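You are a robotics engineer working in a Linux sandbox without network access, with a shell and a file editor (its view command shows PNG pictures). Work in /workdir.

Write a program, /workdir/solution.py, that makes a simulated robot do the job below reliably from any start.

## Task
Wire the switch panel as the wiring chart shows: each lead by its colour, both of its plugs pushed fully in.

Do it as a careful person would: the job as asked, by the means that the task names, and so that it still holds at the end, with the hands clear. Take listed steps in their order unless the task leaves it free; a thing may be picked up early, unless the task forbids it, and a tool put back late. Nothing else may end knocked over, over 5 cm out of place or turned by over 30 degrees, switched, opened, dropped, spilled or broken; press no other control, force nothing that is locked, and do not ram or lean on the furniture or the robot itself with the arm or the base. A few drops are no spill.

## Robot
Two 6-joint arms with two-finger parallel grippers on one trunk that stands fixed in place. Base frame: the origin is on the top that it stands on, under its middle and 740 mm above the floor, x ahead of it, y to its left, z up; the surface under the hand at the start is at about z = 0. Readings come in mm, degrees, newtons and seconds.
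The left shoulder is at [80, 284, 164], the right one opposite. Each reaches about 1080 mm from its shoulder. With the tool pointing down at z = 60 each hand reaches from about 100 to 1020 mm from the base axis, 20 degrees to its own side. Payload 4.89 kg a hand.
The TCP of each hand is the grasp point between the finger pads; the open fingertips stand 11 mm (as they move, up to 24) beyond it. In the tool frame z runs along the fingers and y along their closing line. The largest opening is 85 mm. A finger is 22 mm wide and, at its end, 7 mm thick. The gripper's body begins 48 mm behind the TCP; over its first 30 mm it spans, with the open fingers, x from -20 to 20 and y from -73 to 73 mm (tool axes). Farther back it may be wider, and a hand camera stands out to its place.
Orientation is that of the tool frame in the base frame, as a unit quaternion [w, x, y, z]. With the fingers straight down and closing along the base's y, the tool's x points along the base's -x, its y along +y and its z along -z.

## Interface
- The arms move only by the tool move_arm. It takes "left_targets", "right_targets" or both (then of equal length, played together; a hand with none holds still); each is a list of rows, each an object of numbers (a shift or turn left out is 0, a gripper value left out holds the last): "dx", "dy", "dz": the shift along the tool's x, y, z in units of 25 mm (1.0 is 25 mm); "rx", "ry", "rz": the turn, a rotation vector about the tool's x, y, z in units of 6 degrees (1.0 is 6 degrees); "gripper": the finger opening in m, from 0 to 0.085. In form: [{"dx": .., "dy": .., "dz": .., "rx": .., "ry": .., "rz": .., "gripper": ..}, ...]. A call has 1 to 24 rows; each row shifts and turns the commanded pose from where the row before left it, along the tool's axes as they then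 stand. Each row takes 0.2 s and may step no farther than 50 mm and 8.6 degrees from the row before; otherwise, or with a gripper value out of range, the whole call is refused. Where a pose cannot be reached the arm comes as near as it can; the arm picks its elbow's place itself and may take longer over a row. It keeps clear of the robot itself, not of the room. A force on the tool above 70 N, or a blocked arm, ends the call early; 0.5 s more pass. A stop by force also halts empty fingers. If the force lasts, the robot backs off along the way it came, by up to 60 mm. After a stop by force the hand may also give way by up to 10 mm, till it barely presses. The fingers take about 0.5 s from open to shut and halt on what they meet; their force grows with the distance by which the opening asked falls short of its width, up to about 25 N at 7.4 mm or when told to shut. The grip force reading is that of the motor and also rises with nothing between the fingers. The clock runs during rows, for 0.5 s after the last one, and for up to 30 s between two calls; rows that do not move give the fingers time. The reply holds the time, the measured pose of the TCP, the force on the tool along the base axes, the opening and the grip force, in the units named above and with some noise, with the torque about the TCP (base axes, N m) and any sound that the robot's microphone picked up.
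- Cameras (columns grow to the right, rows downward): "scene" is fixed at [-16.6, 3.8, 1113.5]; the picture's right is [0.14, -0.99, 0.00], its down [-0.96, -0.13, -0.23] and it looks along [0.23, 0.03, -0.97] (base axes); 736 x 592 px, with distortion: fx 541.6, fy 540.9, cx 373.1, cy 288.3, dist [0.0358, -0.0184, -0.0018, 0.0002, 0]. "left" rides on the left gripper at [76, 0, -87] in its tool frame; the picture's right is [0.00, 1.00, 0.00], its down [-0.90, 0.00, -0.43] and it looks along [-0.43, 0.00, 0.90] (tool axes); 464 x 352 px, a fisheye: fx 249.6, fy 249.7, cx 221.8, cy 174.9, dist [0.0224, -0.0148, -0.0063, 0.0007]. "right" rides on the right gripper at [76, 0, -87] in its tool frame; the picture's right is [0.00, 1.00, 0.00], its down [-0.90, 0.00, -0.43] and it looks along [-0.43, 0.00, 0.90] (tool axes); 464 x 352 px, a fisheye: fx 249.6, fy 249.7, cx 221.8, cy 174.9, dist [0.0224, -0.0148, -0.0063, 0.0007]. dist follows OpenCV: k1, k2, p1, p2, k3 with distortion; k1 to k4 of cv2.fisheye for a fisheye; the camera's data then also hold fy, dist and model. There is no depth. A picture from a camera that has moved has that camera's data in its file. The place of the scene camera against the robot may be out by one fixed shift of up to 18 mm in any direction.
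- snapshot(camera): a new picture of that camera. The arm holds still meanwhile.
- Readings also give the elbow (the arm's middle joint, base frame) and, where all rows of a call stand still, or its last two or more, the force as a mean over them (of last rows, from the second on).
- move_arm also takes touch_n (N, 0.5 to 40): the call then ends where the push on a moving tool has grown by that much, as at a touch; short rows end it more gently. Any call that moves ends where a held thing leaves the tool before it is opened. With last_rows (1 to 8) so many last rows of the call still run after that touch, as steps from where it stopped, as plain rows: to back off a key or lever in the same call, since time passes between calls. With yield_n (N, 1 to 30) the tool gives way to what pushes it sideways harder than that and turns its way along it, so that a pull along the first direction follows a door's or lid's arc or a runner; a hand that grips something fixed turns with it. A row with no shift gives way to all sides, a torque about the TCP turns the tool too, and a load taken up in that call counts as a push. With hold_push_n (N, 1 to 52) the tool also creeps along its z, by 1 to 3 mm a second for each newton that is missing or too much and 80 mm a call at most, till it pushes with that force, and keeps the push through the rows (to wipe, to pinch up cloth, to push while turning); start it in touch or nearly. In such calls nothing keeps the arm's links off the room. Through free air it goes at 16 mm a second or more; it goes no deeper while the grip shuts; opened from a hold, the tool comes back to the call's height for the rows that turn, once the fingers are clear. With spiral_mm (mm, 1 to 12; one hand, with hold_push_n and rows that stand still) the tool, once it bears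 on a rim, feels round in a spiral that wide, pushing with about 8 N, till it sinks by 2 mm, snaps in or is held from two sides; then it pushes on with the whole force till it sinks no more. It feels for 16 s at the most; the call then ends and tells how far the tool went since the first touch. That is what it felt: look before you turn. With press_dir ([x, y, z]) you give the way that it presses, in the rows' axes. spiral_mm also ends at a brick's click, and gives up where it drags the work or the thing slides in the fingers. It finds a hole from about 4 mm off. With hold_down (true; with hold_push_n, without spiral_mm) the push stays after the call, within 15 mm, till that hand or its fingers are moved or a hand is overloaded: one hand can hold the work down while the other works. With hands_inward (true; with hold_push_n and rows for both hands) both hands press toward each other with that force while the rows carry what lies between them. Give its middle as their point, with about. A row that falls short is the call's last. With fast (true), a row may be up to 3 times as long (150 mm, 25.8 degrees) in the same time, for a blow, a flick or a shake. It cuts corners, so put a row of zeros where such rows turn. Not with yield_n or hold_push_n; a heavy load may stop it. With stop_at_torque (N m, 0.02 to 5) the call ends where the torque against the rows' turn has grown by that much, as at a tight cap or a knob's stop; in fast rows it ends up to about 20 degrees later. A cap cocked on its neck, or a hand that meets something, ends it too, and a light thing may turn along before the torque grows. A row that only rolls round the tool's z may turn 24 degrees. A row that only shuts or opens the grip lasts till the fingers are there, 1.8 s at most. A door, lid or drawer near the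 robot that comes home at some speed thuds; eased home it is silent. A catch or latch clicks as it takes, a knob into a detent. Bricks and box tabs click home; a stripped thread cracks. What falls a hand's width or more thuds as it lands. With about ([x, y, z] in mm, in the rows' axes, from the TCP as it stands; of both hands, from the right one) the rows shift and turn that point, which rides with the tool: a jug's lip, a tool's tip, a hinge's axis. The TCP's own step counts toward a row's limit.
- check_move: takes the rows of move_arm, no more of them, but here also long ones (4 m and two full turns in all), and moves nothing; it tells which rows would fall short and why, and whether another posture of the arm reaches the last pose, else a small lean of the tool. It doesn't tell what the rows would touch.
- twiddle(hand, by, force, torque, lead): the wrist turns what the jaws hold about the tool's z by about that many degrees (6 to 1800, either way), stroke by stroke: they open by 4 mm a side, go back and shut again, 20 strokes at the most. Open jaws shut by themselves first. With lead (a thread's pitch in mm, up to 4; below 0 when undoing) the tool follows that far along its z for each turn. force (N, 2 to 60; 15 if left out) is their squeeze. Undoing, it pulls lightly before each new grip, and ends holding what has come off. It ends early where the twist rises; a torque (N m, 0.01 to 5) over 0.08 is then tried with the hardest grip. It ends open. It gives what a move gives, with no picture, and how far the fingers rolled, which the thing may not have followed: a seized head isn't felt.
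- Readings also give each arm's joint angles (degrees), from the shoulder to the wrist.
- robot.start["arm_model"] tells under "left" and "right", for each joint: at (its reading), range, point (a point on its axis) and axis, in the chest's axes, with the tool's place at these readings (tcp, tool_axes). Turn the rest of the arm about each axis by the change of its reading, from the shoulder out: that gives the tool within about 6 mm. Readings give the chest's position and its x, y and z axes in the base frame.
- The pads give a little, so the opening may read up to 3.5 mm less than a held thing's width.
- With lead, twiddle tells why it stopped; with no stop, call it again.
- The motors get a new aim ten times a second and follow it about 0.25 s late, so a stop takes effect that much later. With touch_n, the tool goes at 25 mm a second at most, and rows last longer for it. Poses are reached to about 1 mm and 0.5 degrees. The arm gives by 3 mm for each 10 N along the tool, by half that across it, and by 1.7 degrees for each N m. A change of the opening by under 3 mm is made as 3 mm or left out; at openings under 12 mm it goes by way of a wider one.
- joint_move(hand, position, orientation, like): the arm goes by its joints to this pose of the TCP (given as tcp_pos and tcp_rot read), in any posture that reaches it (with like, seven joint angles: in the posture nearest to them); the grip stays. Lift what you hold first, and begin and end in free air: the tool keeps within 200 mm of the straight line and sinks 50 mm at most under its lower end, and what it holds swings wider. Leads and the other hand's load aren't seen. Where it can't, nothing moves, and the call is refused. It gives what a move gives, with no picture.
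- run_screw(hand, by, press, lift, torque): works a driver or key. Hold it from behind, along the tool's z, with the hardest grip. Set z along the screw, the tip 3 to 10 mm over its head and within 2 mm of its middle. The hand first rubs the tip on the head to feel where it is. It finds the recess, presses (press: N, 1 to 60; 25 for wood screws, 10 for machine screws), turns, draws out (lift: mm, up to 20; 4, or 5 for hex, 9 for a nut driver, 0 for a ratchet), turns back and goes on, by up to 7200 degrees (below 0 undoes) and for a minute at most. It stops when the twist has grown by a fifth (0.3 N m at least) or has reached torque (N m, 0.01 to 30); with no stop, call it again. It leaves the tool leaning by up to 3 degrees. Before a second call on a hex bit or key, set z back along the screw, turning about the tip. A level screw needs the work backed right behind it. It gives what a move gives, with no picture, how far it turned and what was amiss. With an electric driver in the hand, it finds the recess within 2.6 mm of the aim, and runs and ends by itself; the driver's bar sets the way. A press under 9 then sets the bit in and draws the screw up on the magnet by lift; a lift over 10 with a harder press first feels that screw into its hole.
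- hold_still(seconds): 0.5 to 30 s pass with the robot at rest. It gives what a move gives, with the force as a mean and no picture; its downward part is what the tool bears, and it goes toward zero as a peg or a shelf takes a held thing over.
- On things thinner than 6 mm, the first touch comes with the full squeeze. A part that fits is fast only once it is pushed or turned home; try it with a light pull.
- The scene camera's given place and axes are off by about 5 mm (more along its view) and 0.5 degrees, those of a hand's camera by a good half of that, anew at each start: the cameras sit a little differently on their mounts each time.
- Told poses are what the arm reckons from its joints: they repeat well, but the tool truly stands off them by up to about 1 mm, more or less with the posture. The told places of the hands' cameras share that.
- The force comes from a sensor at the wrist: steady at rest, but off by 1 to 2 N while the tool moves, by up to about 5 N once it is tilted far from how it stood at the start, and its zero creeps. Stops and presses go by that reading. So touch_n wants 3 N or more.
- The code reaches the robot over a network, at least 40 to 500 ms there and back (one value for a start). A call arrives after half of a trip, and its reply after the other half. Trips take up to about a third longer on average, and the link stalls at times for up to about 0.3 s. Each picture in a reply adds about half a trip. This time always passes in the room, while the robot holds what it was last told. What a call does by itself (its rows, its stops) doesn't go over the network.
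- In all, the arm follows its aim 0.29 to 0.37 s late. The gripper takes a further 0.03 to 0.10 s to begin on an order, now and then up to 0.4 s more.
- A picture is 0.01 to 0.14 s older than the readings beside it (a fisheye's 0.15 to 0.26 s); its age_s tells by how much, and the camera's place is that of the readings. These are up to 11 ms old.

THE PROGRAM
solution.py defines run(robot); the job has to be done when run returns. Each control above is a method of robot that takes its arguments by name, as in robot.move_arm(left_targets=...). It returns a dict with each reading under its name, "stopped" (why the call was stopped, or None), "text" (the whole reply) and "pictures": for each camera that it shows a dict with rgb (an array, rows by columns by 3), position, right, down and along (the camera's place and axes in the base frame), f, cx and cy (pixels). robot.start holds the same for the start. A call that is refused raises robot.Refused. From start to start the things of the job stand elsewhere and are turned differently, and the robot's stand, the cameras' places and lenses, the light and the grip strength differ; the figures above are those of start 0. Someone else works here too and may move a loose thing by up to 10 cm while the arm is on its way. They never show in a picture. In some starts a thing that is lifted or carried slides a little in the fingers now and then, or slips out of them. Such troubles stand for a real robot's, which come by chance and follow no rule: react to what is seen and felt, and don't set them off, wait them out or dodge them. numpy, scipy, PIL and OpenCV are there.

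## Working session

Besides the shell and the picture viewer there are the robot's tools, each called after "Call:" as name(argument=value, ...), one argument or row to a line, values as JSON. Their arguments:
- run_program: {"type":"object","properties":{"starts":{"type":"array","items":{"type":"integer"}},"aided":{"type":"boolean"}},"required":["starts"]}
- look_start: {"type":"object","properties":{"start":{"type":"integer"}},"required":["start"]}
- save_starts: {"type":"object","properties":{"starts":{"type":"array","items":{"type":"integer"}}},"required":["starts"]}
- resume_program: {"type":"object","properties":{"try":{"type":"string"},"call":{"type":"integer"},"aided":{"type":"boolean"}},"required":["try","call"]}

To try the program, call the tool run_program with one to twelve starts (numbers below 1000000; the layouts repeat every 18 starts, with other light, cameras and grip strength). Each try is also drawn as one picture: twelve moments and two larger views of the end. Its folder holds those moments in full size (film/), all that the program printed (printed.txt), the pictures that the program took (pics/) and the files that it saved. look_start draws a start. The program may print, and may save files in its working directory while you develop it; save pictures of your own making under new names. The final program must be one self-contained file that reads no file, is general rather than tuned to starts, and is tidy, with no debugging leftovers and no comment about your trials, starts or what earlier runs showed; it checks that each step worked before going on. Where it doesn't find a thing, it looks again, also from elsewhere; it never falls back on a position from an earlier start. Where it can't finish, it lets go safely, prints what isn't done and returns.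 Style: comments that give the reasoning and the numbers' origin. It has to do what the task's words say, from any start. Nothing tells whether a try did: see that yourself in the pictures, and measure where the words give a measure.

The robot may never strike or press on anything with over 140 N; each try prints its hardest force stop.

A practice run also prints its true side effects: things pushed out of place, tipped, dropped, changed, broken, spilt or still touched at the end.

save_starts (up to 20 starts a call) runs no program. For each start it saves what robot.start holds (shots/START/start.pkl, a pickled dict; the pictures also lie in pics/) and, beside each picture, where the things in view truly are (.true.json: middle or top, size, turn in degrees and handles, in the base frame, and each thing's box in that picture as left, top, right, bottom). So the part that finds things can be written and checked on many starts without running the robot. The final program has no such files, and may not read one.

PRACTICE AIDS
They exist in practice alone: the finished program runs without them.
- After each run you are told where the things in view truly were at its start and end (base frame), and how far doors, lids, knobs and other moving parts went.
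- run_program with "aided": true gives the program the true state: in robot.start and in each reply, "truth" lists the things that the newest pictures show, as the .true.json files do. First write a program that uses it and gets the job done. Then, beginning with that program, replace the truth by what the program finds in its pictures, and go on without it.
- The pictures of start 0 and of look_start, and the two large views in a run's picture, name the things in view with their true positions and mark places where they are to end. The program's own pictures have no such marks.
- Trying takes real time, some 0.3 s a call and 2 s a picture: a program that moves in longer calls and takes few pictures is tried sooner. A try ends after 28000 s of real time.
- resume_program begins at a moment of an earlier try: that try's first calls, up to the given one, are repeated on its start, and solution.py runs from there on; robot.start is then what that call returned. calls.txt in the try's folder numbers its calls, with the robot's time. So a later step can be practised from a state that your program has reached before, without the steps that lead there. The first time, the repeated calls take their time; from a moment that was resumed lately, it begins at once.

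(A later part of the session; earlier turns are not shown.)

```bash
cd /workdir && cat src/f_job.py
```

```text
# ------------------------------------------------------------------ the job

# A plug as it is held for plugging in, in the tool frame: 30 degrees off the fingers,
# so that the cord passes the palm and the camera sees the pin.
GRASP = Pose(np.array([1.0, 0.0, 19.0]), turn([0, 30, 0]))
# The side to which a hand leans: away from the other hand, or out from the panel.
OWN_SIDE = {"left": 90.0, "right": 270.0}
OUTWARD = {"MAINS": 90.0, "SWITCH": 180.0, "CUT-OUT": 180.0, "MOTOR": 270.0, "BOARD": 0.0}
# The leads at the panel's rim go first: their loops cover the fewest free sockets.
ORDER = ("brown", "yellow", "blue", "purple", "red", "orange")
# Ways to hold a hand for looking down, as (azimuth, pitch), the best first.
STANCES = [(azimuth, pitch) for azimuth in (180, 130, 230, 80, 280) for pitch in (10, 25, 40)]


def hanging_offset(axis):
    """Where a lead's free plug hangs from the held one, whose pin points along `axis` (measured)."""
    rise = np.degrees(np.arcsin(-axis[2]))
    return (heading(azimuth_of(-axis)) * np.interp(rise, (-30, 0, 50, 70), (31, 55, 51, 45))
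            - UP * np.interp(rise, (-30, 0, 50, 70), (277, 257, 224, 210)))


def leaning(azimuth, angle):
    """The turn that leans an upright hand toward `azimuth`."""
    return turn(angle * heading(azimuth + 90))


def between_pads(plug):
    """A plug's pose in the tool frame once the closing fingers have centred and squared it."""
    return Pose(plug.p * (1, 0, 1), turn([0, np.degrees(np.arctan2(plug.R[0, 2], plug.R[2, 2])), 0]))


class Wirer:
    def __init__(self, robot):
        self.rig = Rig(robot)
        self.lying = {colour: [] for colour in ORDER}   # the leads still to wire, and their plugs as last seen
        self.held = {}                                  # for each hand its plug, in the tool frame
        self.ready = set()                              # the hands that hold theirs fit for plugging in
        self.station = None                             # where the free plug of the lead in hand hangs

    # -- looking

    def vantage(self, hand, point, distance, stances=STANCES):
        """A picture of the point from the first stance that the arm has room for."""
        rig = self.rig
        for azimuth, pitch in stances:
            goals = {hand: aiming(point, distance, tool_axes(azimuth, pitch)), OTHER[hand]: rig.parking(OTHER[hand])}
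            if rig.clearance(goals) > 10 and rig.best_route(goals)[1] > min(0, rig.clearance(rig.poses()) - 1):
                rig.travel(goals, rest=2)
                return [(hand, rig.look(hand))]
        return []

    def survey(self):
        """Find the panel and the chart, and calibrate both hand cameras on the sockets."""
        rig = self.rig
        rig.move({h: pose.shifted(UP * max(0, 340 - pose.p[2])) for h, pose in rig.poses().items()})
        views = []
        for hand, x, y in (("right", 330, 0), ("left", 330, 0), ("right", 260, -100), ("left", 260, 100)):
            views += self.vantage(hand, (x, y, 0), 420, [(180, 0), (180, 10)])
            rig.panel = rig.panel or find_panel(views[-1][1])
            rig.chart = rig.panel and find_chart([view for _, view in views], rig.panel)
            if rig.chart:
                break
        else:
            raise Trouble("the panel and its chart were not found")
        for hand in ("right", "left"):
            # Views from different sides part the mount's error from the panel's place.
            for swing, pitch, distance in ((60, 10, 230), (0, -15, 230), (-90, -15, 260)):
                stances = [(180 + SIDE[hand] * swing, p) for p in (pitch, 0, 10)]
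                views += self.vantage(hand, rig.panel.out((-35, 0, SOCKET_TOP)), distance, stances)
        rig.panel, rig.mount = calibrate(views, rig.panel)
        keep('cal', (tuple(rig.panel), rig.mount, tuple(rig.chart)))  #DBG

    def sort_out(self, views):
        """The lying plugs in these pictures, by lead."""
        rig = self.rig
        sightings = distinct([s for _, view in views for s in lying_plugs(view, rig.panel, rig.chart)])
        slots = 2 * list(self.lying)

        def cost(sighting, colour):
            away = min([np.linalg.norm(sighting.pose.p - s.pose.p) for s in self.lying[colour]], default=100)
            return sighting.misfits[colour] + 0.15 * min(1, away / 200)

        # A lead has two plugs and tends to be where it was: that settles doubtful hues.
        # The spare columns take what is no plug of a lead still to wire.
        costs = [[cost(s, colour) for colour in slots] + [0.55] * len(sightings) for s in sightings]
        found = {colour: [] for colour in self.lying}
        for i, j in zip(*linear_sum_assignment(costs)) if sightings else ():
            if j < len(slots):
                found[slots[j]].append(sightings[i])
        return found

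    def search(self, wanted):
        """Look over the bench, farther and farther, until a plug of each wanted lead is seen."""
        x, y, _ = self.rig.panel.p
        views = []
        for places in ([(x + 40, 260, y), (170, 200, 0)], [(70, 150, 0), (x - 40, 400, 0), (x + 120, 330, 0)],
                       [(x + 90, 90, y), (x - 150, 60, y), (x - 40, 220, y), (x + 60, 520, 0)]):
            for hand in HANDS:
                for ahead, aside, middle in places:
                    views += self.vantage(hand, (ahead, middle + SIDE[hand] * aside, 0), 330)
            found = self.sort_out(views)
            if all(found[colour] for colour in wanted):
                break
        self.lying = found
        note('search', [c[:3] + ''.join(' %.2f/%.2f' % (s.misfits[c], s.crowding) for s in v) for c, v in found.items()])  #DBG

    def locate(self, colour):
        """Look afresh where the lead was; search the bench if it is gone from there."""
        if self.lying[colour]:
            place = np.mean([s.pose.p for s in self.lying[colour]], 0)
            hand = "left" if place[1] > 0 else "right"
            views = self.vantage(hand, place, 280) or self.vantage(OTHER[hand], place, 280)
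            self.lying[colour] = self.sort_out(views)[colour]
        if not self.lying[colour]:
            self.search([colour])
        if not self.lying[colour]:
            raise Trouble("not found on the bench")

    # -- taking a lead up

    def plan_pick(self, colour):
        """The hand, plug and grasp from above with the most room."""
        rig, options = self.rig, []
        for sighting, hand, flip, pitch in itertools.product(self.lying[colour], HANDS, (0, 180), (0, 20, -20, 35, -35)):
            plug = sighting.pose
            # The fingers stop 3.5 mm over the bench, above a cord that lies on it.
            height = 3.5 + 8 * abs(np.sin(np.radians(pitch)))
            grasp = placing(FINGERTIP, (*plug.p[:2], height), tool_axes(azimuth_of(plug.R[:, 2]) + flip, pitch))
            room = min(rig.clearance({hand: grasp.shifted(UP * z), OTHER[hand]: rig.parking(OTHER[hand])},
                                     PLUG_ROOF, {hand: 30}) for z in (0, 60))
            merit = min(room, 20) - 0.3 * abs(pitch) - 300 * sighting.crowding + 0.02 * SIDE[hand] * plug.p[1]
            if room > 0:
                options.append((merit, hand, plug, grasp))
        if not options:
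            raise Trouble("no room to pick it up")
        note('pick', colour, [(o[0], o[1], o[2].p, azimuth_of(o[3].R[:, 0])) for o in [max(options, key=lambda o: o[0])]], [s.crowding for s in self.lying[colour]])  #DBG
        return max(options, key=lambda option: option[0])[1:]

    def pick(self, colour):
        """Take one of the lead's plugs as it lies."""
        rig = self.rig
        self.locate(colour)
        hand, plug, grasp = self.plan_pick(colour)
        rig.grip({hand: 30})
        rig.travel({hand: grasp.shifted(UP * 60), OTHER[hand]: rig.parking(OTHER[hand])}, PLUG_ROOF, rest=2)
        seen = [s.pose for s in self.sort_out([(hand, rig.look(hand))])[colour]
                if np.linalg.norm(s.pose.p - plug.p) < 8 and s.pose.R[:, 2] @ plug.R[:, 2] > 0.95]
        if not seen:
            raise Trouble("the plug is no longer where it was")
        grasp = grasp.shifted(seen[0].p - plug.p)
        rig.move({hand: grasp.shifted(UP * 25)}, step=20)
        rig.move({hand: grasp}, step=5, touch_n=6)
        rig.grip({hand: 0})
        note('  width', rig.width(hand))  #DBG
        if not PLUG_WIDTH - 2 < rig.width(hand) < PLUG_WIDTH + 6:
            rig.grip({hand: 30})
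            raise Trouble("the fingers missed the plug")
        self.held[hand] = between_pads(seen[0].seen_from(rig.pose(hand)))
        rig.move({hand: grasp.shifted(UP * 60)}, step=15)

    def holding(self, plug, station, azimuth):
        """The pose of an upright hand with this plug in it that has the lead's free plug hang at the station."""
        axes = tool_axes(azimuth)
        return placing(plug.p, station - hanging_offset(axes @ plug.R[:, 2]), axes)

    def plan_station(self, hand):
        """A place beside the panel where either hand has room to catch a plug that hangs from the other."""
        rig, other, options = self.rig, OTHER[hand], []
        # The cord is to leave the fingers toward the other hand, which then has the most room.
        azimuth = OWN_SIDE[hand] + (180 if self.held[hand].R[0, 2] < 0 else 0)
        for side, x, swing in itertools.product((1, -1), (320, 360, 400, 440), (0, 35, -35)):
            station = np.array([x, rig.panel.p[1] + side * 255, 140.0])
            first = self.holding(self.held[hand], station, azimuth + swing)
            second = self.holding(GRASP, station, OWN_SIDE[other])
            room = min(rig.clearance({h: pose, OTHER[h]: placing(FINGERTIP, station, tool_axes(OWN_SIDE[OTHER[h]] + d, -40))},
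                                     PLUG_ROOF) for h, pose in ((hand, first), (other, second)) for d in (-45, 0, 45))
            distance = np.linalg.norm((station - rig.pose(hand).p)[:2])
            options.append((min(room, 50) - 0.06 * distance - 0.1 * abs(swing), station, first))
        note('station', max(options, key=lambda option: option[0])[:2])  #DBG
        return max(options, key=lambda option: option[0])[1:]

    def hang(self, hand):
        """Lift the lead clear and let it hang at a station, with the other hand standing by."""
        rig, other = self.rig, OTHER[hand]
        self.station, goal = self.plan_station(hand)
        here = rig.pose(hand)
        if np.linalg.norm(goal.p - here.p) > 100:
            rig.travel({other: rig.parking(other)}, PLUG_ROOF)
            # As straight up as the arm's own shoulder allows, so that the lead is not dragged.
            lifts = [here.shifted((goal.p - here.p) * (share, share, 1)) for share in (0, 0.15, 0.3, 0.5, 0.75, 1)]
            rig.travel({hand: max(lifts, key=lambda p: min(8, rig.route_clearance([{hand: p}], 0)))}, 0, step=25)
        stand_by = placing(FINGERTIP, self.station + 70 * (heading(OWN_SIDE[other]) + UP), tool_axes(OWN_SIDE[other], -30))
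        rig.travel({hand: goal, other: stand_by}, step=25, step_turn=7)

    def sight_hanging(self, colour, hand):
        """The hanging plug's pose and the pictures that gave it. They only agree once it hangs still."""
        rig, station = self.rig, self.station
        fans = [[aiming(station, 190, tool_axes(OWN_SIDE[hand] + middle + swing, -30), 25) for swing in (-32, 32, 0)]
                for middle in (0, -15, 15, -30, 30)]
        fan = max(fans, key=lambda fan: min(15, *(rig.clearance({**rig.poses(), hand: stance}) for stance in fan)))
        for seconds in (2, 5, 10, 15):
            rig.wait(seconds)
            if rig.width(OTHER[hand]) < 1:
                raise Trouble("the lead slipped out of the fingers")
            views = []
            for stance in fan:
                rig.travel({hand: stance}, rest=3)
                views.append(rig.look(hand))
            plug = rough_plug(colour, views, station - (45, 45, 40), station + (45, 45, 60))
            note('catch', hand, plug and (plug.p - station, plug.R[:, 2]))  #DBG
            if plug is not None:
                plug, misfit = fit_plug(colour, views, plug, (0, 30, 60))
                note('  fit', plug.p - station, plug.R[:, 2], azimuth_of(plug.R[:, 1]) % 90, misfit, truth(rig, colour, plug))  #DBG
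                if misfit < 0.2:    # a still plug leaves under 0.1
                    return plug, views
        raise Trouble("no plug was seen to hang still")

    def catch(self, colour, hand):
        """Take the hanging plug by two faces, fit for plugging in."""
        rig = self.rig
        rig.grip({hand: 60})
        plug, views = self.sight_hanging(colour, hand)

        def grasp(plug, back=0.0):
            return placing(GRASP.p + back * UP, plug.p, plug.R @ GRASP.R.T)

        def room(plug):
            return rig.route_clearance([{hand: grasp(plug, 40)}, {hand: grasp(plug)}], PLUG_ROOF)

        plug = max((plug.then(Pose(np.zeros(3), turn([0, 0, roll]))) for roll in range(0, 360, 90)),
                   key=lambda p: min(room(p), 20) + 20 * p.R[:, 0] @ heading(OWN_SIDE[hand]))
        if room(plug) < 3:
            raise Trouble("no room to catch the plug")
        rig.grip({hand: 40})
        for back in (40, 0):
            rig.move({hand: grasp(plug, back)}, step=15, rest=3)
            views.append(rig.look(hand))
            plug, misfit = fit_plug(colour, views, plug)
            note('  fit', plug.p - self.station, plug.R[:, 2], azimuth_of(plug.R[:, 1]) % 90, misfit, truth(rig, colour, plug))  #DBG
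            if misfit > 0.3:
                raise Trouble("the hanging plug moved")
        rig.move({hand: grasp(plug)})
        rig.grip({hand: 0})
        rig.look(hand)  #DBG
        note('  width', rig.width(hand), plug.seen_from(rig.pose(hand)).p, truth(rig, colour, plug))  #DBG
        if abs(rig.width(hand) - PLUG_WIDTH) > 2:
            rig.grip({hand: 60})
            rig.move({hand: grasp(plug, 40)}, step=15)
            raise Trouble("the plug was not caught by its faces")
        self.held[hand] = between_pads(plug.seen_from(rig.pose(hand)))
        self.ready.add(hand)

    def abreast(self):
        """Both hands side by side over the station, leaning apart, the cord slack between them."""
        def axes(hand):
            flipped = self.held[hand].R[0, 2] < 0
            azimuth = azimuth_of(self.rig.pose(hand).R[:, 0]) if flipped else OWN_SIDE[hand]
            return leaning(OWN_SIDE[hand], 30) @ tool_axes(azimuth)

        return {h: placing(self.held[h].p, self.station + 60 * heading(OWN_SIDE[h]) + 120 * UP, axes(h)) for h in HANDS}

    def hand_over(self, giver):
        """Bring the giver's plug to where it will hang from the other hand, so that it barely swings, and let go."""
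        rig, taker = self.rig, OTHER[giver]
        middle, aside = self.abreast(), heading(OWN_SIDE[giver])
        low = placing(self.held[giver].p, self.station + 12 * aside + 22 * UP, middle[giver].R)
        route = [middle, {taker: self.holding(self.held[taker], self.station, OWN_SIDE[taker]), giver: low}]
        note('hand_over', rig.route_clearance(route, PLUG_ROOF))  #DBG
        if rig.route_clearance(route, PLUG_ROOF) < 0:
            raise Trouble("no room to hand the lead over")
        for leg in route:
            rig.move(leg, step=20, step_turn=6, rest=2)
        rig.grip({giver: 34})
        del self.held[giver]
        rig.wait(1.5)
        rig.move({giver: low.shifted(45 * aside + 25 * UP)}, step=10)

    def take_both(self, colour):
        """From whatever the hands hold now, get a plug into each, fit for plugging in."""
        if not self.held:
            self.pick(colour)
        if len(self.held) == 1:
            holder, = self.held
            self.hang(holder)
            self.catch(colour, OTHER[holder])
        for hand in HANDS:
            if hand not in self.ready:
                self.hand_over(hand)
                self.catch(colour, hand)

    # -- plugging in

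    def seat(self, socket):
        """The middle of a plug that is fully in this socket."""
        return self.rig.panel.out((*SOCKETS[socket], SOCKET_TOP + PLUG_FACE))

    def upright(self, hand, centre, azimuth):
        """The tool pose that has the held plug upright at `centre`."""
        plug = self.held[hand]
        return placing(plug.p, centre, tool_axes(azimuth) @ plug.R.T)

    def carry(self, colour):
        """Bring both plugs over their sockets; gives each hand's socket."""
        rig, options = self.rig, []
        plugged = [np.r_[self.seat(socket) + UP * z, radius] for c in WIRING if c not in self.lying
                   for socket in WIRING[c] for z, radius in ((6, 8), (19, 3))]
        for sockets in itertools.permutations(WIRING[colour]):
            for swings in itertools.product((0, 25, -25, 50, -50, 75, -75), repeat=2):
                goals = {h: self.upright(h, self.seat(s), OUTWARD[s.split()[0]] + swing)
                         for h, s, swing in zip(HANDS, sockets, swings)}
                merit = min(rig.clearance(goals, 0), 20) - 0.1 * np.abs(swings).sum()
                if plugged:
                    merit += 2 * min(2, *(gap(hand_balls(p, PLUG_WIDTH), np.array(plugged)) for p in goals.values()))
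                options.append((merit, dict(zip(HANDS, sockets)), goals))
        for merit, sockets, goals in sorted(options, key=lambda option: -option[0])[:30]:
            # Coming down outside the socket and then in from the side sweeps other cords off it.
            route = [self.abreast()] + [{h: p.shifted(UP * up + out * unit(p.R[:, 0] * (1, 1, 0))) for h, p in goals.items()}
                                        for up, out in ((180, 0), (38, 12))]
            room = rig.route_clearance(route, 0)
            if room > 6:
                note('carry', merit, list(sockets.values()), [azimuth_of(g.R[:, 0]) for g in goals.values()], room)  #DBG
                for leg in route:
                    rig.move(leg, step=25, step_turn=6, rest=2)
                return sockets
        raise Trouble("no clear way to the sockets")

    def press_home(self, hand, seat):
        """Push a started plug till it has snapped and sinks no more. Says whether it did."""
        rig = self.rig
        axes = rig.pose(hand).R
        # The pin has 0.4 mm of play and cocks in its hole, most easily in the plane of the pads,
        # where the plug pivots; a wiggle carries it through straight again and again.
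        phases = np.r_[np.arange(17) * np.pi / 4, 0, 0]
        wiggle = np.outer(1.5 * np.sin(phases), unit(axes[:, 2] * (1, 1, 0))) + np.outer(0.8 * np.sin(phases / 2), axes[:, 1])
        height = np.inf
        for push in (22, 22, 25, 28, 31):    # it takes about 10 N, and slides in the fingers from about 35
            rig.shift(hand, wiggle, hold_push_n=push, press_dir=[float(v) for v in -axes[2]])
            before, height = height, rig.pose(hand).out(self.held[hand].p)[2] - seat[2]
            note('    press', rig.pose(hand).out(self.held[hand].p) - seat, rig.force(hand), rig.sounds)  #DBG
            if before - height < 0.25 and ("snap" in rig.sounds or not -2 < height < 10):
                break
        return "snap" in rig.sounds

    def plug_in(self, colour, hand, socket):
        rig = self.rig
        seat, axes = self.seat(socket), rig.pose(hand).R
        view = rig.look(hand)  #DBG
        numbers, pixels = sight_sockets(view, rig.panel, 4)  #DBG
        points = rig.panel.out(SOCKET_POINTS[numbers]); near = np.argsort(np.linalg.norm(points - seat, axis=1))[:3]  #DBG
        note('plug_in', hand, socket, azimuth_of(axes[:, 0]), len(near) and np.median((view.on_level(pixels, points[0, 2]) - points)[near], 0), truth(rig, colour, rig.pose(hand).then(self.held[hand])))  #DBG
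        for height in (28, 16, 15):     # the pin's tip ends 3 mm over the socket
            rig.move({hand: self.upright(hand, seat + UP * height, azimuth_of(axes[:, 0]))}, step=4, touch_n=10)
        rig.look(hand)  #DBG
        idle = rig.force(hand)
        rig.sounds.clear()
        rig.shift(hand, np.outer(np.linspace(1, 8, 6), -UP))
        note('    start', rig.pose(hand).out(self.held[hand].p) - seat, rig.force(hand) - idle)  #DBG
        if (rig.force(hand) - idle)[2] > 12:    # a pin in its hole meets 5 N here, one on the rim 18
            rig.shift(hand, np.zeros((3, 3)), hold_push_n=14, spiral_mm=4, press_dir=[float(v) for v in -axes[2]])
            note('    spiral', rig.pose(hand).out(self.held[hand].p) - seat, rig.force(hand) - idle, [l for l in rig.state['text'].splitlines() if not l.startswith(('left', 'right', 'chest', 'time'))])  #DBG
        home = self.press_home(hand, seat)
        for _ in range(2):      # take the load off: the arm gives by some 0.2 mm a newton
            rig.shift(hand, [(rig.force(hand) - idle) * (0.15, 0.15, 0.24)] * 3)
        rig.look(hand)  #DBG
        note('  in', home, rig.force(hand) - idle, truth(rig, colour, Pose(seat, np.diag([1, -1, -1]))))  #DBG
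        if not home:
            self.ready.discard(hand)
            raise Trouble(f"the plug did not go into {socket}")

    def let_go(self):
        """Open just enough to pass the plugs, and draw the fingers out lengthwise between the cords."""
        rig = self.rig
        rig.grip({hand: 22 for hand in HANDS})
        self.held, self.ready = {}, set()
        rig.move({h: pose.shifted(-60 * pose.R[:, 2]) for h, pose in rig.poses().items()}, step=5, rest=2, touch_n=5)
        for h in HANDS: rig.look(h)  #DBG

    def withdraw(self):
        """Raise hands that are low, which also draws a plug that they hold, and feel what they still hold."""
        rig = self.rig
        for height, step in ((110, 8), (160, 20)):
            low = {h: pose.shifted(UP * (height - pose.p[2])) for h, pose in rig.poses().items() if pose.p[2] < height - 20}
            if low:
                rig.move(low, step=step)
        self.held = {hand: plug for hand, plug in self.held.items() if rig.width(hand) > 1}
        self.ready = {hand for hand in self.ready if hand in self.held and abs(rig.width(hand) - PLUG_WIDTH) < 2}

    def wire(self, colour):
        for attempt in range(8):
            try:
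                self.withdraw()
                self.take_both(colour)
                for hand, socket in self.carry(colour).items():
                    self.plug_in(colour, hand, socket)
                break
            except Trouble as trouble:
                print(f"{colour} lead: {trouble}")
        else:
            raise Trouble("gave up")
        del self.lying[colour]
        try:
            self.let_go()
        except Trouble as trouble:
            print(f"{colour} lead: {trouble}")
        self.withdraw()


def run(robot):
    wirer = Wirer(robot)
    wirer.survey()
    wirer.search(ORDER)
    while wirer.lying:
        # A lead whose plugs lie under another's cord waits till that one is gone.
        wirer.wire(min(wirer.lying, key=lambda c: max(0.02, min([s.crowding for s in wirer.lying[c]], default=1))))
    for hand in HANDS:
        wirer.vantage(hand, wirer.rig.panel.out((-35, 0, SOCKET_TOP)), 280, [(OWN_SIDE[hand], -20)])
        wirer.vantage(hand, wirer.rig.panel.out((-35, 0, SOCKET_TOP)), 280, [(180 - 30 * SIDE[hand], -20), (180, 0)])
    wirer.rig.travel({hand: wirer.rig.parking(hand) for hand in HANDS})
```

```bash
cd /workdir && cat src/y_debug.py build.sh p.sh m.py res.py dev.py mkset.py t12.py t11.py
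```

```text
import pickle
np.set_printoptions(precision=1, suppress=True, linewidth=200)
LAST = {}
def fmt(a):
    if isinstance(a, (float, np.floating)): return '%.2f' % a
    if isinstance(a, np.ndarray): return '[' + ' '.join(('%.2f' if abs(a).max() <= 1.0 else '%.1f') % v for v in a.ravel()) + ']' if a.size else '[]'
    if isinstance(a, (list, tuple)): return '(' + ' '.join(fmt(v) for v in a) + ')'
    return str(a)
def note(*a): print('#%d' % LAST.get('n', 0), ' '.join(fmt(v) for v in a))
def keep(name, what): pickle.dump(what, open(name + '.pkl', 'wb'))
def truth(rig, colour, plug):
    t = [x for x in (LAST.get('truth') or []) if x['name'] == colour + ' plug']
    if not t: return ''
    x = min(t, key=lambda x: np.linalg.norm(np.array(x['centre']) - plug.p))
    return 'TRUE d=%s tilt %s yaw %s' % (fmt(np.array(x['centre']) - plug.out(UP)), x.get('tilt'), x.get('yaw'))
class Spy:
    def __init__(self, robot): self._r = robot
    def __getattr__(self, name):
        f = getattr(self._r, name)
        if name in ('start', 'Refused'): return f
        def call(**k):
            r = f(**k); LAST['n'] = LAST.get('n', 0) + 1
            if r.get('truth'): LAST['truth'] = r['truth']['things'] if isinstance(r['truth'], dict) else r['truth']
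            if name == 'snapshot':
                p = dict(r['pictures'][k['camera']]); p['rgb'] = cv2.imencode('.png', p['rgb'])[1]
                LOG.append((LAST['n'], k['camera'], p, {a: b for a, b in (LAST.get('state') or {}).items() if a not in ('pictures', 'text')}, LAST.get('truth')))
            else:
                LAST['state'] = r
                if r.get('stopped'): note('      STOP', r['stopped'][:110])
                for l in r['text'].splitlines():
                    if 'heard' in l and 'snap' not in l: note('      ' + l)
            return r
        return call
LOG = []
MARKS = {}
def marked(name):
    f = getattr(Wirer, name)
    def g(self, *a, **k):
        with np.printoptions(precision=6, threshold=10**6):
            MARKS.setdefault((LAST.get('n', 0), name), (repr(({k: v for k, v in vars(self).items() if k != 'rig' and 'View' not in repr(v)},
                {k: v for k, v in vars(self.rig).items() if k not in ('robot', 'state', 'arms')}, a, self.rig.robot.start.get('arm_model'))), {a: b for a, b in self.rig.state.items() if a != 'pictures'}))
        return f(self, *a, **k)
    setattr(Wirer, name, g)
for name in ('wire', 'pick', 'hang', 'catch', 'hand_over', 'carry', 'plug_in'):
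    if hasattr(Wirer, name): marked(name)
_run = run
def run(robot):
    try: _run(Spy(robot))
    except Exception:
        import traceback; print(traceback.format_exc()[-900:])
    keep('log', LOG); keep('marks', MARKS)
    print('end at', LAST['state']['time_s'], '\n' + ' ' * 3000)
#!/bin/sh
cd /workdir
if [ "$1" = final ]; then cat src/[a-w]_*.py | grep -v '#DBG' > solution.py; else cat src/[a-w]_*.py src/y_debug.py $1 > solution.py; fi
python3 -m py_compile solution.py && wc -l solution.py
#!/bin/bash
# p.sh run [start] [grep pattern]
for r in runs/$(printf %03d $1)_start${2:-*}; do echo "== $r"; grep -v '^ *$' $r/printed.txt | grep -v '^ *[~^]*$' | grep -E -- "${3:-.}" | cut -c1-${W:-170}; done
from dev import *
r,s=sys.argv[1].split(':'); run=f'runs/{int(r):03d}_start{s}'; L=log(run); cols=int(sys.argv[2]); sc=float(sys.argv[3]); crop=None; ims=[]
for a in sys.argv[4:]:
    if a.startswith('c='): crop=[int(v) for v in a[2:].split(',')]
for a in sys.argv[4:]:
    if a.startswith('c='): continue
    lo,hi=(a.split('-')+[a])[:2]
    for n in L:
        if int(lo)<=n<=int(hi):
            im=L[n][1]['rgb'][:,:,::-1]
            if crop: im=im[crop[1]:crop[3],crop[0]:crop[2]]
            im=im.copy(); cv2.putText(im,f'{n}{L[n][0][0]}',(3,14),0,0.5,(0,255,0),1); ims.append(im)
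montage(ims,'v/a.png',cols,sc)
# res.py run:start call < code  : build a solution.py that resumes there (W, rig, args are given)
import sys,pickle,os,textwrap
r,s=sys.argv[1].split(':'); run=f'runs/{int(r):03d}_start{s}'; M=pickle.load(open(run+'/marks.pkl','rb')); n=int(sys.argv[2])
key=max([k for k in M if k[0]<=n],key=lambda k:k[0]); print('mark',key)
open('/tmp/res_tail.py','w').write(f'''

from numpy import array, float64, float32
def _run(robot):
    w, r, args, model = {M[key][0]}
    robot.start['arm_model'] = model
    LAST['n'] = {n}; LAST['state'] = robot.start
    W = Wirer(robot); vars(W).update(w); rig = W.rig; vars(rig).update(r)
'''+textwrap.indent(sys.stdin.read(),'    '))
os.system('./build.sh /tmp/res_tail.py')
import glob,json,pickle,os,sys,time
exec(''.join(open(f).read() for f in sorted(glob.glob('/workdir/src/[a-w]_*.py'))))
from mont import montage
np.set_printoptions(precision=2,suppress=True,linewidth=170)
def load(png):
    p=json.load(open(png[:-4]+'.json')); p['rgb']=cv2.imread(png)[:,:,::-1].copy(); return p
def pics(run): return sorted([f for f in glob.glob(run+'/pics/*.png') if 'scene' not in f and '/000_' not in f],key=lambda f:int(os.path.basename(f).split('_')[0]))
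def cal(run):
    p,m=pickle.load(open(run+'/cal.pkl','rb'))[:2]; return Pose(*p),m
def view(f):
    return View(load(f),cal(os.path.dirname(os.path.dirname(f)))[1]['left' if 'left' in f else 'right'])
def runof(prefix): return glob.glob(f'/workdir/runs/{prefix}')[0] if '_' in prefix else sorted(glob.glob(f'/workdir/runs/{prefix}*'))[0]
def log(run):
    out={}
    for n,cam,p,state,truth in pickle.load(open(run+'/log.pkl','rb')):
        p=dict(p); p['rgb']=cv2.imdecode(p['rgb'],1); out[n]=(cam,p,state,truth)
    return out
def lview(run,L,n): return View(L[n][1],cal(run)[1][L[n][0]])
def tool(L,n,h=None):
    h=h or L[n][0]; s=L[n][2]; w,x,y,z=s[h+'_tcp_rot']; return Pose(np.array(s[h+'_tcp_pos'],float),Rotation.from_quat([x,y,z,w]).as_matrix())
from numpy import array, float64, float32
class Fake: pass
def restore(run,n=None):
    M=pickle.load(open(run+'/marks.pkl','rb')); key=max([k for k in M if n is None or k[0]<=n],key=lambda k:k[0])
    w,r,a,model=eval(M[key][0] if isinstance(M[key],tuple) else M[key]); f=Fake(); f.start=pickle.load(open(f"shots/{int(run.split('start')[1])%18}/start.pkl",'rb')); f.start['arm_model']=model
    W=Wirer(f); vars(W).update(w); vars(W.rig).update(r)
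    if isinstance(M[key],tuple): W.rig.state=M[key][1]
    return W,key,a
def setpose(rig,h,p):
    x,y,z,w=Rotation.from_matrix(p.R).as_quat(); rig.state[h+'_tcp_pos']=p.p; rig.state[h+'_tcp_rot']=[w,x,y,z]
# collect the fan views of all catches in aided runs
from dev import *
import re
S=[]
for run in sorted(glob.glob('runs/0*')):
    if int(run[5:8])<13 or not os.path.exists(run+'/cal.pkl') or not os.path.exists(run+'/log.pkl'): continue
    L=log(run); M=pickle.load(open(run+'/marks.pkl','rb')); keys=sorted(M); seen=set()
    for k in keys:
        if k[1]!='catch': continue
        w,r,a,_=eval(M[k][0]); colour,hand=a; ns=[n for n in L if n>k[0]][:3]
        if len(ns)<3 or ns[-1]-ns[0]>6 or not L[ns[-1]][3] or (colour,hand) in seen: continue
        seen.add((colour,hand))
        t=[[x for x in L[n][3] if x['name']==colour+' plug' and np.linalg.norm(x['centre']-w['station'])<60] for n in ns]
        if all(t) and np.ptp([x[0]['centre'] for x in t],axis=0).max()>1: continue
        S.append((run[5:]+'#%d'%ns[-1],colour,w['station'],[(L[n][1],r['mount'][hand]) for n in ns],t[-1][0] if t[-1] else None))
pickle.dump(S,open('set.pkl','wb')); print(len(S))
from dev import *
from multiprocessing import Pool
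cv2.setNumThreads(1)
def one(c):
    name,colour,st,ps,t=c; views=[View(*p) for p in ps]; t0=time.time()
    p=rough_plug(colour,views,st-(45,45,40),st+(45,45,60))
    if p is None: return name,colour,None
    p,bad=fit_plug(colour,views,p,(0,30,60))
    e=np.r_[t['centre']-p.out(UP),np.degrees(np.arccos(-p.R[2,2]))-t['tilt'],wrap(azimuth_of(p.R[:,1])-t['yaw'],90)] if t else np.full(5,np.nan)
    return name,colour,np.r_[e,bad,time.time()-t0]
if __name__=='__main__':
    R=Pool(2).map(one,pickle.load(open('set.pkl','rb')))
    for n,c,e in R:
        if e is None or e[5]>0.14 or abs(e[:2]).max()>1.4 or abs(e[2])>2 or abs(e[3])>2.5 or abs(e[4])>6: print(n,c,e)
    E=np.array([e for _,_,e in R if e is not None]); print(len(E),'mean',np.nanmean(E,0),'std',np.nanstd(E,0))
from dev import *
W,key,a=restore('runs/013_start15',77); rig=W.rig; W.held={h:GRASP for h in HANDS}
for s in SOCKETS:
    o=[]
    for h in HANDS:
        o.append(' '.join('%4d'%max(-99,rig.clearance({h:W.upright(h,W.seat(s),OUTWARD[s.split()[0]]+sw)},0)) for sw in range(-90,91,30)))
    print('%-10s'%s,' | '.join(o))
```

```bash
cd /workdir && ls runs | tail -20 && ls runs/013_start1 && W=200 ./p.sh 13 1 | head -150
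```

```text
007_start5
007_start8
008_start0
008_start1
009_start0
009_start1
009_start2
009_start3
010_start0
010_start1
010_start2
010_start4
011_start1
012_start1
013_start0
013_start1
013_start15
013_start2
013_start3
013_start5
cal.pkl
calls.txt
film
film.png
log.pkl
marks.pkl
pics
printed.txt
solution.py
== runs/013_start1
#23 search (bro 0.03/0.00 0.06/0.00 yel 0.00/0.00 0.05/0.00 blu 0.13/0.00 0.16/0.00 pur 0.13/0.00 0.25/0.00 red 0.12/0.00 0.14/0.00 ora 0.05/0.00 0.11/0.00)
#25 pick brown ((22.22 left [118.0 111.0 6.0] 90.00)) (0.00 0.00)
#31   width 11.80
#32 station (25.85 [440.0 225.0 140.0])
#44 catch right ([-10.0 0.0 7.5] [-0.07 -0.08 -0.99])
#44   fit [-9.5 1.3 5.6] [-0.03 0.05 -1.00] 71.97 0.01 TRUE d=[-0.43 0.71 -0.62] tilt 3 yaw -107.0
#47   fit [-9.6 1.4 5.5] [-0.03 0.05 -1.00] 70.77 0.03 TRUE d=[-0.34 0.58 -0.50] tilt 3 yaw -107.0
#49   fit [-9.6 1.5 5.4] [-0.03 0.06 -1.00] 71.40 0.04 TRUE d=[-0.33 0.49 -0.36] tilt 3 yaw -107.0
#52   width 11.80 [1.2 0.0 19.4] TRUE d=[-0.33 -0.51 -0.36] tilt 3 yaw -109.0
#52 hand_over 29.37
#66 catch left ([0.0 -15.0 12.5] [-0.04 0.09 -0.99])
#66   fit [-0.7 -14.8 9.4] [-0.07 0.08 -0.99] 52.13 0.05 TRUE d=[0.76 -0.24 -0.41] tilt 4 yaw 155.0
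#69   fit [-0.7 -14.8 9.4] [-0.06 0.05 -1.00] 54.20 0.05 TRUE d=[0.79 -0.23 -0.37] tilt 4 yaw 155.0
#71   fit [-1.1 -13.7 9.8] [-0.04 0.01 -1.00] 71.65 0.19 TRUE d=[-0.9 -1.3 -0.8] tilt 4 yaw 160.0
#74   width 11.80 [1.7 0.6 19.1] TRUE d=[-0.9 -2.3 0.2] tilt 2 yaw 163.0
#74 carry 16.19 (MAINS L SWITCH 1) (90.00 -155.00) 25.76
#78 plug_in left MAINS L 90.35 [-0.40 0.33 0.00] TRUE d=[0.3 -2.5 0.4] tilt 0 yaw -179.0
#83     start [-0.0 0.4 13.0] [-4.4 1.9 18.7]
#84       STOP stopped in row 3 (left hand): it sank and bears again, or is held from two sides; the commanded pose is now th
#84     spiral [-0.5 1.7 4.4] [0.6 0.3 1.4] (the left tool went since the first touch: [-1.6, 0.9, -8.4] stopped in row 3 (left hand): it sank and bears again, or is held from two sides; the commanded
#85     press [0.0 1.8 -0.2] [-1.8 2.7 17.5] (snap)
#86     press [0.1 1.7 -0.6] [0.7 1.9 21.9] (snap)
#87     press [0.1 1.8 -0.7] [0.6 2.2 24.6] (snap)
#90   in True [0.9 0.4 4.3] TRUE d=[-0.34 0.11 -0.38] tilt 2 yaw -179.0
#91 plug_in right SWITCH 1 -155.43 [0.47 -0.40 -0.00] TRUE d=[6.9 2.0 -28.1] tilt 5 yaw 161.0
#92       STOP stopped in row 5 (right hand): the force on the tool changed by as much as was asked; the commanded pose now l
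brown lead: stopped in row 5 (right hand): the force on the tool changed by as much as was asked; the commanded pose now lies on the row's line, as far along as the tool got
#93       heard: pop
#94 hand_over 35.64
#107 catch right ([0.0 7.5 2.5] [0.06 0.09 -0.99])
#107   fit [-0.1 8.8 0.8] [0.04 0.15 -0.99] 73.37 0.00 TRUE d=[0.09 0.07 0.18] tilt 9 yaw 165.0
#110   fit [-0.1 8.9 0.7] [0.04 0.16 -0.99] 73.86 0.01 TRUE d=[0.10 -0.02 0.29] tilt 9 yaw 165.0
#112   fit [-0.1 8.9 0.6] [0.03 0.17 -0.99] 76.96 0.03 TRUE d=[0.09 -0.02 0.35] tilt 9 yaw 165.0
#115   width 11.80 [1.5 -0.4 18.7] TRUE d=[0.09 -0.02 0.35] tilt 9 yaw 167.0
#115 carry 16.57 (MAINS L SWITCH 1) (90.00 -155.00) 25.87
#119 plug_in left MAINS L 89.91 [-0.07 -0.17 0.00] TRUE d=[-0.5 -2.1 0.5] tilt 1 yaw 180.0
#124     start [0.5 1.3 8.3] [0.2 3.7 4.7]
#125     press [0.6 1.5 -1.0] [-2.8 5.9 22.4] (snap)
#126     press [0.7 1.4 -1.0] [-1.9 9.2 22.3] (snap)
#129   in True [0.80 -0.10 0.30] TRUE d=[0.66 0.11 -0.38] tilt 1 yaw 180.0
#130 plug_in right SWITCH 1 -155.16 [-0.06 -0.40 0.00] TRUE d=[0.49 0.19 -0.33] tilt 0 yaw 115.0
#135     start [0.3 -0.2 9.7] [-0.2 -1.8 5.4]
#136     press [0.43 -0.27 -0.18] [-1.0 -3.8 21.2] (snap)
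#137     press [0.46 -0.15 -0.16] [-1.1 -4.0 21.0] (snap)
#140   in True [0.6 2.3 4.0] TRUE d=[0.58 0.17 -0.38] tilt 0 yaw 115.0
#147 pick yellow ((23.50 left [358.5 175.0 6.0] -90.00)) (0.00 0.00)
#153   width 11.80
#154 station (40.67 [440.0 225.0 140.0])
#166 catch right ([-2.5 0.0 5.0] [-0.07 -0.08 -0.99])
#166   fit [-1.8 1.7 3.8] [-0.02 0.06 -1.00] 73.70 0.02 TRUE d=[-0.16 0.28 0.25] tilt 2 yaw -103.0
#169   fit [-1.9 1.6 3.8] [-0.02 0.06 -1.00] 79.11 0.02 TRUE d=[-0.03 0.40 0.20] tilt 2 yaw -103.0
#171   fit [-1.9 1.7 3.7] [-0.02 0.07 -1.00] 79.22 0.02 TRUE d=[-0.05 0.32 0.28] tilt 2 yaw -103.0
#174   width 11.80 [0.8 0.2 19.4] TRUE d=[0.95 0.32 0.28] tilt 3 yaw -101.0
#174 hand_over 71.63
#187 catch left ([0.0 2.5 0.0] [0.10 0.00 -0.99])
#187   fit [-0.2 1.5 2.3] [0.11 -0.00 -0.99] 4.07 0.06 TRUE d=[0.10 0.57 -0.35] tilt 5 yaw 82.0
#190   fit [-0.3 1.4 2.4] [0.10 -0.03 -0.99] 85.29 0.06 TRUE d=[0.18 0.64 -0.40] tilt 5 yaw 82.0
#192   fit [-0.3 1.3 2.3] [0.10 -0.03 -0.99] 85.32 0.06 TRUE d=[0.17 0.82 -0.35] tilt 5 yaw 82.0
#195   width 11.80 [0.9 0.3 19.3] TRUE d=[-0.83 -0.18 -0.35] tilt 6 yaw 85.0
#195 carry 24.00 (CUT-OUT 2 MOTOR A) (180.00 -90.00) 20.88
#200 plug_in left CUT-OUT 2 179.69 [0.94 -0.20 0.00] TRUE d=[0.03 0.40 -0.06] tilt 2 yaw 179.0
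#205     start [1.2 0.5 9.7] [4.9 1.4 4.3]
#206     press [1.1 0.1 -0.2] [0.9 4.9 21.6] (snap)
#207     press [1.1 0.1 -0.2] [0.8 4.7 21.1] (snap)
#210   in True [2.7 -3.8 4.1] TRUE d=[0.36 0.17 -0.38] tilt 1 yaw 179.0
#211 plug_in right MOTOR A -90.12 [-0.09 0.11 0.00] TRUE d=[0.42 0.15 -0.24] tilt 2 yaw -90.0
#216     start [-0.1 0.9 9.4] [-1.2 2.7 8.6]
#217     press [-0.08 0.74 -0.08] [-4.3 0.9 22.1] (snap)
#218     press [-0.18 0.64 -0.18] [-4.7 0.9 22.3] (snap)
#221   in True [-1.9 0.2 3.3] TRUE d=[0.30 0.09 -0.38] tilt 2 yaw -90.0
#228 pick blue ((24.76 left [349.5 238.0 6.0] -78.00)) (0.00 0.00)
#234   width 11.80
#235 station (40.88 [440.0 225.0 140.0])
#247 catch right ([10.0 5.0 2.5] [0.10 0.00 -0.99])
#247   fit [9.1 5.0 1.9] [0.05 0.07 -1.00] 16.60 0.00 TRUE d=[-0.14 0.01 -0.91] tilt 4 yaw -73.0
#250   fit [9.1 5.0 1.9] [0.04 0.07 -1.00] 16.18 0.01 TRUE d=[-0.14 -0.01 -0.92] tilt 4 yaw -73.0
#252   fit [9.0 5.0 1.9] [0.05 0.07 -1.00] 14.76 0.02 TRUE d=[-0.07 0.03 -0.86] tilt 4 yaw -73.0
#255   width 11.80 [1.4 -0.5 19.1] TRUE d=[-0.07 0.03 -0.86] tilt 4 yaw -76.0
#255 hand_over 71.63
#268 catch left ([-2.5 2.5 0.0] [-0.10 0.01 -0.99])
#268   fit [-1.4 1.6 0.8] [-0.07 -0.02 -1.00] 13.99 0.06 TRUE d=[0.45 0.42 -0.85] tilt 5 yaw 100.0
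#271   fit [-1.4 1.6 0.8] [-0.07 -0.04 -1.00] 10.32 0.04 TRUE d=[0.45 0.45 -0.82] tilt 5 yaw 100.0
#273   fit [-1.3 1.6 0.8] [-0.08 -0.03 -1.00] 8.67 0.06 TRUE d=[0.41 0.45 -0.85] tilt 5 yaw 100.0
#276   width 11.80 [1.2 0.3 19.0] TRUE d=[-0.59 -0.55 -0.85] tilt 5 yaw 99.0
#276 carry 24.00 (MAINS N BOARD N) (90.00 0.00) 71.21
#278       STOP stopped in row 6 (right hand): the held thing left the tool; the commanded pose is now the measured one
blue lead: stopped in row 6 (right hand): the held thing left the tool; the commanded pose is now the measured one
#278 station (44.47 [440.0 225.0 140.0])
#289 catch right ([-5.0 10.0 2.5] [0.15 0.48 -0.87])
#289   fit [-5.2 12.4 0.4] [0.13 0.52 -0.85] 71.77 0.01 TRUE d=[0.1 1.2 -0.6] tilt 31 yaw -111.0
#292   fit [-5.3 12.5 0.3] [0.13 0.51 -0.85] 69.89 0.02 TRUE d=[0.2 1.0 -0.5] tilt 31 yaw -111.0
#294   fit [-5.3 12.6 0.3] [0.13 0.51 -0.85] 69.82 0.03 TRUE d=[0.22 0.99 -0.47] tilt 31 yaw -111.0
#297   width 11.80 [1.0 -0.1 19.2] TRUE d=[0.22 0.99 -0.47] tilt 31 yaw -113.0
#297 carry 24.00 (MAINS N BOARD N) (90.00 0.00) 61.95
#302 plug_in left MAINS N 90.07 [-0.40 0.17 0.00] TRUE d=[0.47 -0.41 -0.13] tilt 2 yaw 90.0
#307     start [0.5 -0.2 9.2] [0.6 -4.3 4.7]
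#308     press [0.73 -0.04 -0.10] [-1.8 0.7 20.6] (snap)
#309     press [0.63 0.06 -0.20] [-2.1 0.9 20.6] (snap)
#312   in True [1.8 -1.8 3.2] TRUE d=[0.66 0.05 -0.38] tilt 1 yaw 90.0
#313 plug_in right BOARD N -0.16 [-0.17 -0.05 0.00] TRUE d=[0.70 0.83 -0.78] tilt 1 yaw 0.0
#318     start [-0.4 -0.3 8.3] [-1.9 -0.4 4.7]
#319     press [0.01 -0.25 0.69] [-4.6 -1.3 21.4] (snap)
#320     press [0.01 -0.22 0.69] [-5.7 -3.6 21.8] (snap)
#323   in True [0.3 -1.0 3.0] TRUE d=[0.39 0.05 -0.38] tilt 0 yaw -1.0
#331 pick purple ((26.11 right [419.7 -305.5 6.0] 108.00)) (0.00 0.00)
#337   width 11.80
#338 station (48.27 [440.0 -285.0 140.0])
#350 catch left ([0.0 -2.5 0.0] [0.03 -0.10 -0.99])
#350   fit [-0.6 -2.2 -1.2] [-0.01 -0.07 -1.00] 15.90 0.01 TRUE d=[0.6 -55.6 258.2] tilt 92 yaw -83.0
#353   fit [-0.6 -2.3 -1.1] [-0.01 -0.07 -1.00] 15.76 0.01 TRUE d=[0.6 -55.6 258.1] tilt 92 yaw -83.0
#355   fit [-0.6 -2.4 -1.3] [-0.01 -0.08 -1.00] 15.72 0.02 TRUE d=[0.6 -55.5 258.3] tilt 92 yaw -83.0
#358   width 11.80 [0.2 0.3 19.6] TRUE d=[0.6 -55.5 258.3] tilt 92 yaw -83.0
#358 hand_over 72.14
#371 catch right ([0.0 -2.5 2.5] [0.10 -0.03 -0.99])
#371   fit [0.5 -1.4 -0.7] [0.10 0.01 -0.99] 11.10 0.06 TRUE d=[0.43 -0.59 -0.31] tilt 6 yaw 99.0
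#374   fit [0.4 -1.3 -0.8] [0.10 0.02 -1.00] 6.61 0.07 
#376   fit [0.5 -1.3 -0.9] [0.10 0.01 -1.00] 5.81 0.05 TRUE d=[0.45 -0.69 -0.10] tilt 6 yaw 99.0
#379   width 11.80 [1.7 0.8 20.1] 
#379 carry 24.00 (BOARD M2 MOTOR B) (0.00 -90.00) 71.48
#383 plug_in left BOARD M2 0.06 [-0.22 0.97 0.00] 
#388     start [0.9 -0.1 8.1] [2.0 -0.9 3.2]
#389     press [1.4 -0.0 0.4] [-0.3 2.1 21.5] (snap)
#390     press [1.4 -0.0 0.3] [0.1 2.5 21.5] (snap)
#393   in True [1.6 -0.5 3.2] 
#394 plug_in right MOTOR B -89.86 [-0.7 1.2 0.0] 
#399     start [-0.1 1.1 8.7] [-1.5 2.9 5.0]
#400     press [-0.28 0.45 -0.40] [-3.5 -1.4 22.8] (snap)
#401     press [-0.28 0.45 -0.50] [-3.7 -1.3 23.1] (snap)
#404   in True [-0.2 -0.1 3.5] 
#412 pick red ((16.85 right [147.0 -234.5 6.0] 90.00)) (0.00 0.00)
#418   width 11.80
#419 station (34.49 [400.0 -285.0 140.0])
#431 catch left ([-7.5 10.0 5.0] [-0.04 0.09 -0.99])
#431   fit [-7.9 10.0 3.6] [-0.04 -0.06 -1.00] 12.81 0.02 TRUE d=[0.91 0.12 -0.57] tilt 3 yaw -77.0
#434   fit [-7.9 9.9 3.5] [-0.04 -0.06 -1.00] 13.52 0.02 TRUE d=[0.92 0.17 -0.51] tilt 3 yaw -77.0
#436   fit [-7.9 9.9 3.5] [-0.04 -0.06 -1.00] 13.25 0.03 TRUE d=[0.92 0.19 -0.50] tilt 3 yaw -77.0
#439   width 11.80 [1.5 -0.3 19.1] TRUE d=[-0.08 -0.81 -0.50] tilt 4 yaw -77.0
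#439 hand_over 72.34
#452 catch right ([15.0 10.0 0.0] [0.20 -0.05 -0.98])
#452   fit [15.3 8.7 -0.1] [0.19 -0.02 -0.98] 44.78 0.05 TRUE d=[0.47 -0.66 -0.90] tilt 11 yaw 129.0
#455   fit [15.2 8.4 -0.1] [0.19 -0.00 -0.98] 39.32 0.08 TRUE d=[0.57 -0.33 -0.93] tilt 11 yaw 129.0
#457   fit [15.3 8.5 -0.1] [0.19 -0.00 -0.98] 40.47 0.07 TRUE d=[0.54 -0.46 -0.93] tilt 11 yaw 129.0
#460   width 11.80 [0.6 -0.2 18.4] TRUE d=[0.54 -0.46 -0.93] tilt 11 yaw 129.0
#460 carry 21.50 (SWITCH 2 BOARD L) (-155.00 0.00) 40.14
#465 plug_in left SWITCH 2 -155.02 [0.77 0.22 0.00] TRUE d=[0.2 0.1 -1.0] tilt 1 yaw 25.0
#470     start [0.6 0.0 9.5] [-0.4 1.7 6.4]
#471     press [0.32 -0.08 0.16] [-1.4 8.3 22.5] (snap)
#472     press [0.29 -0.12 0.14] [-1.6 8.4 22.2] (snap)
#475   in True [-0.1 -1.7 3.0] TRUE d=[0.52 0.17 -0.38] tilt 1 yaw 25.0
```

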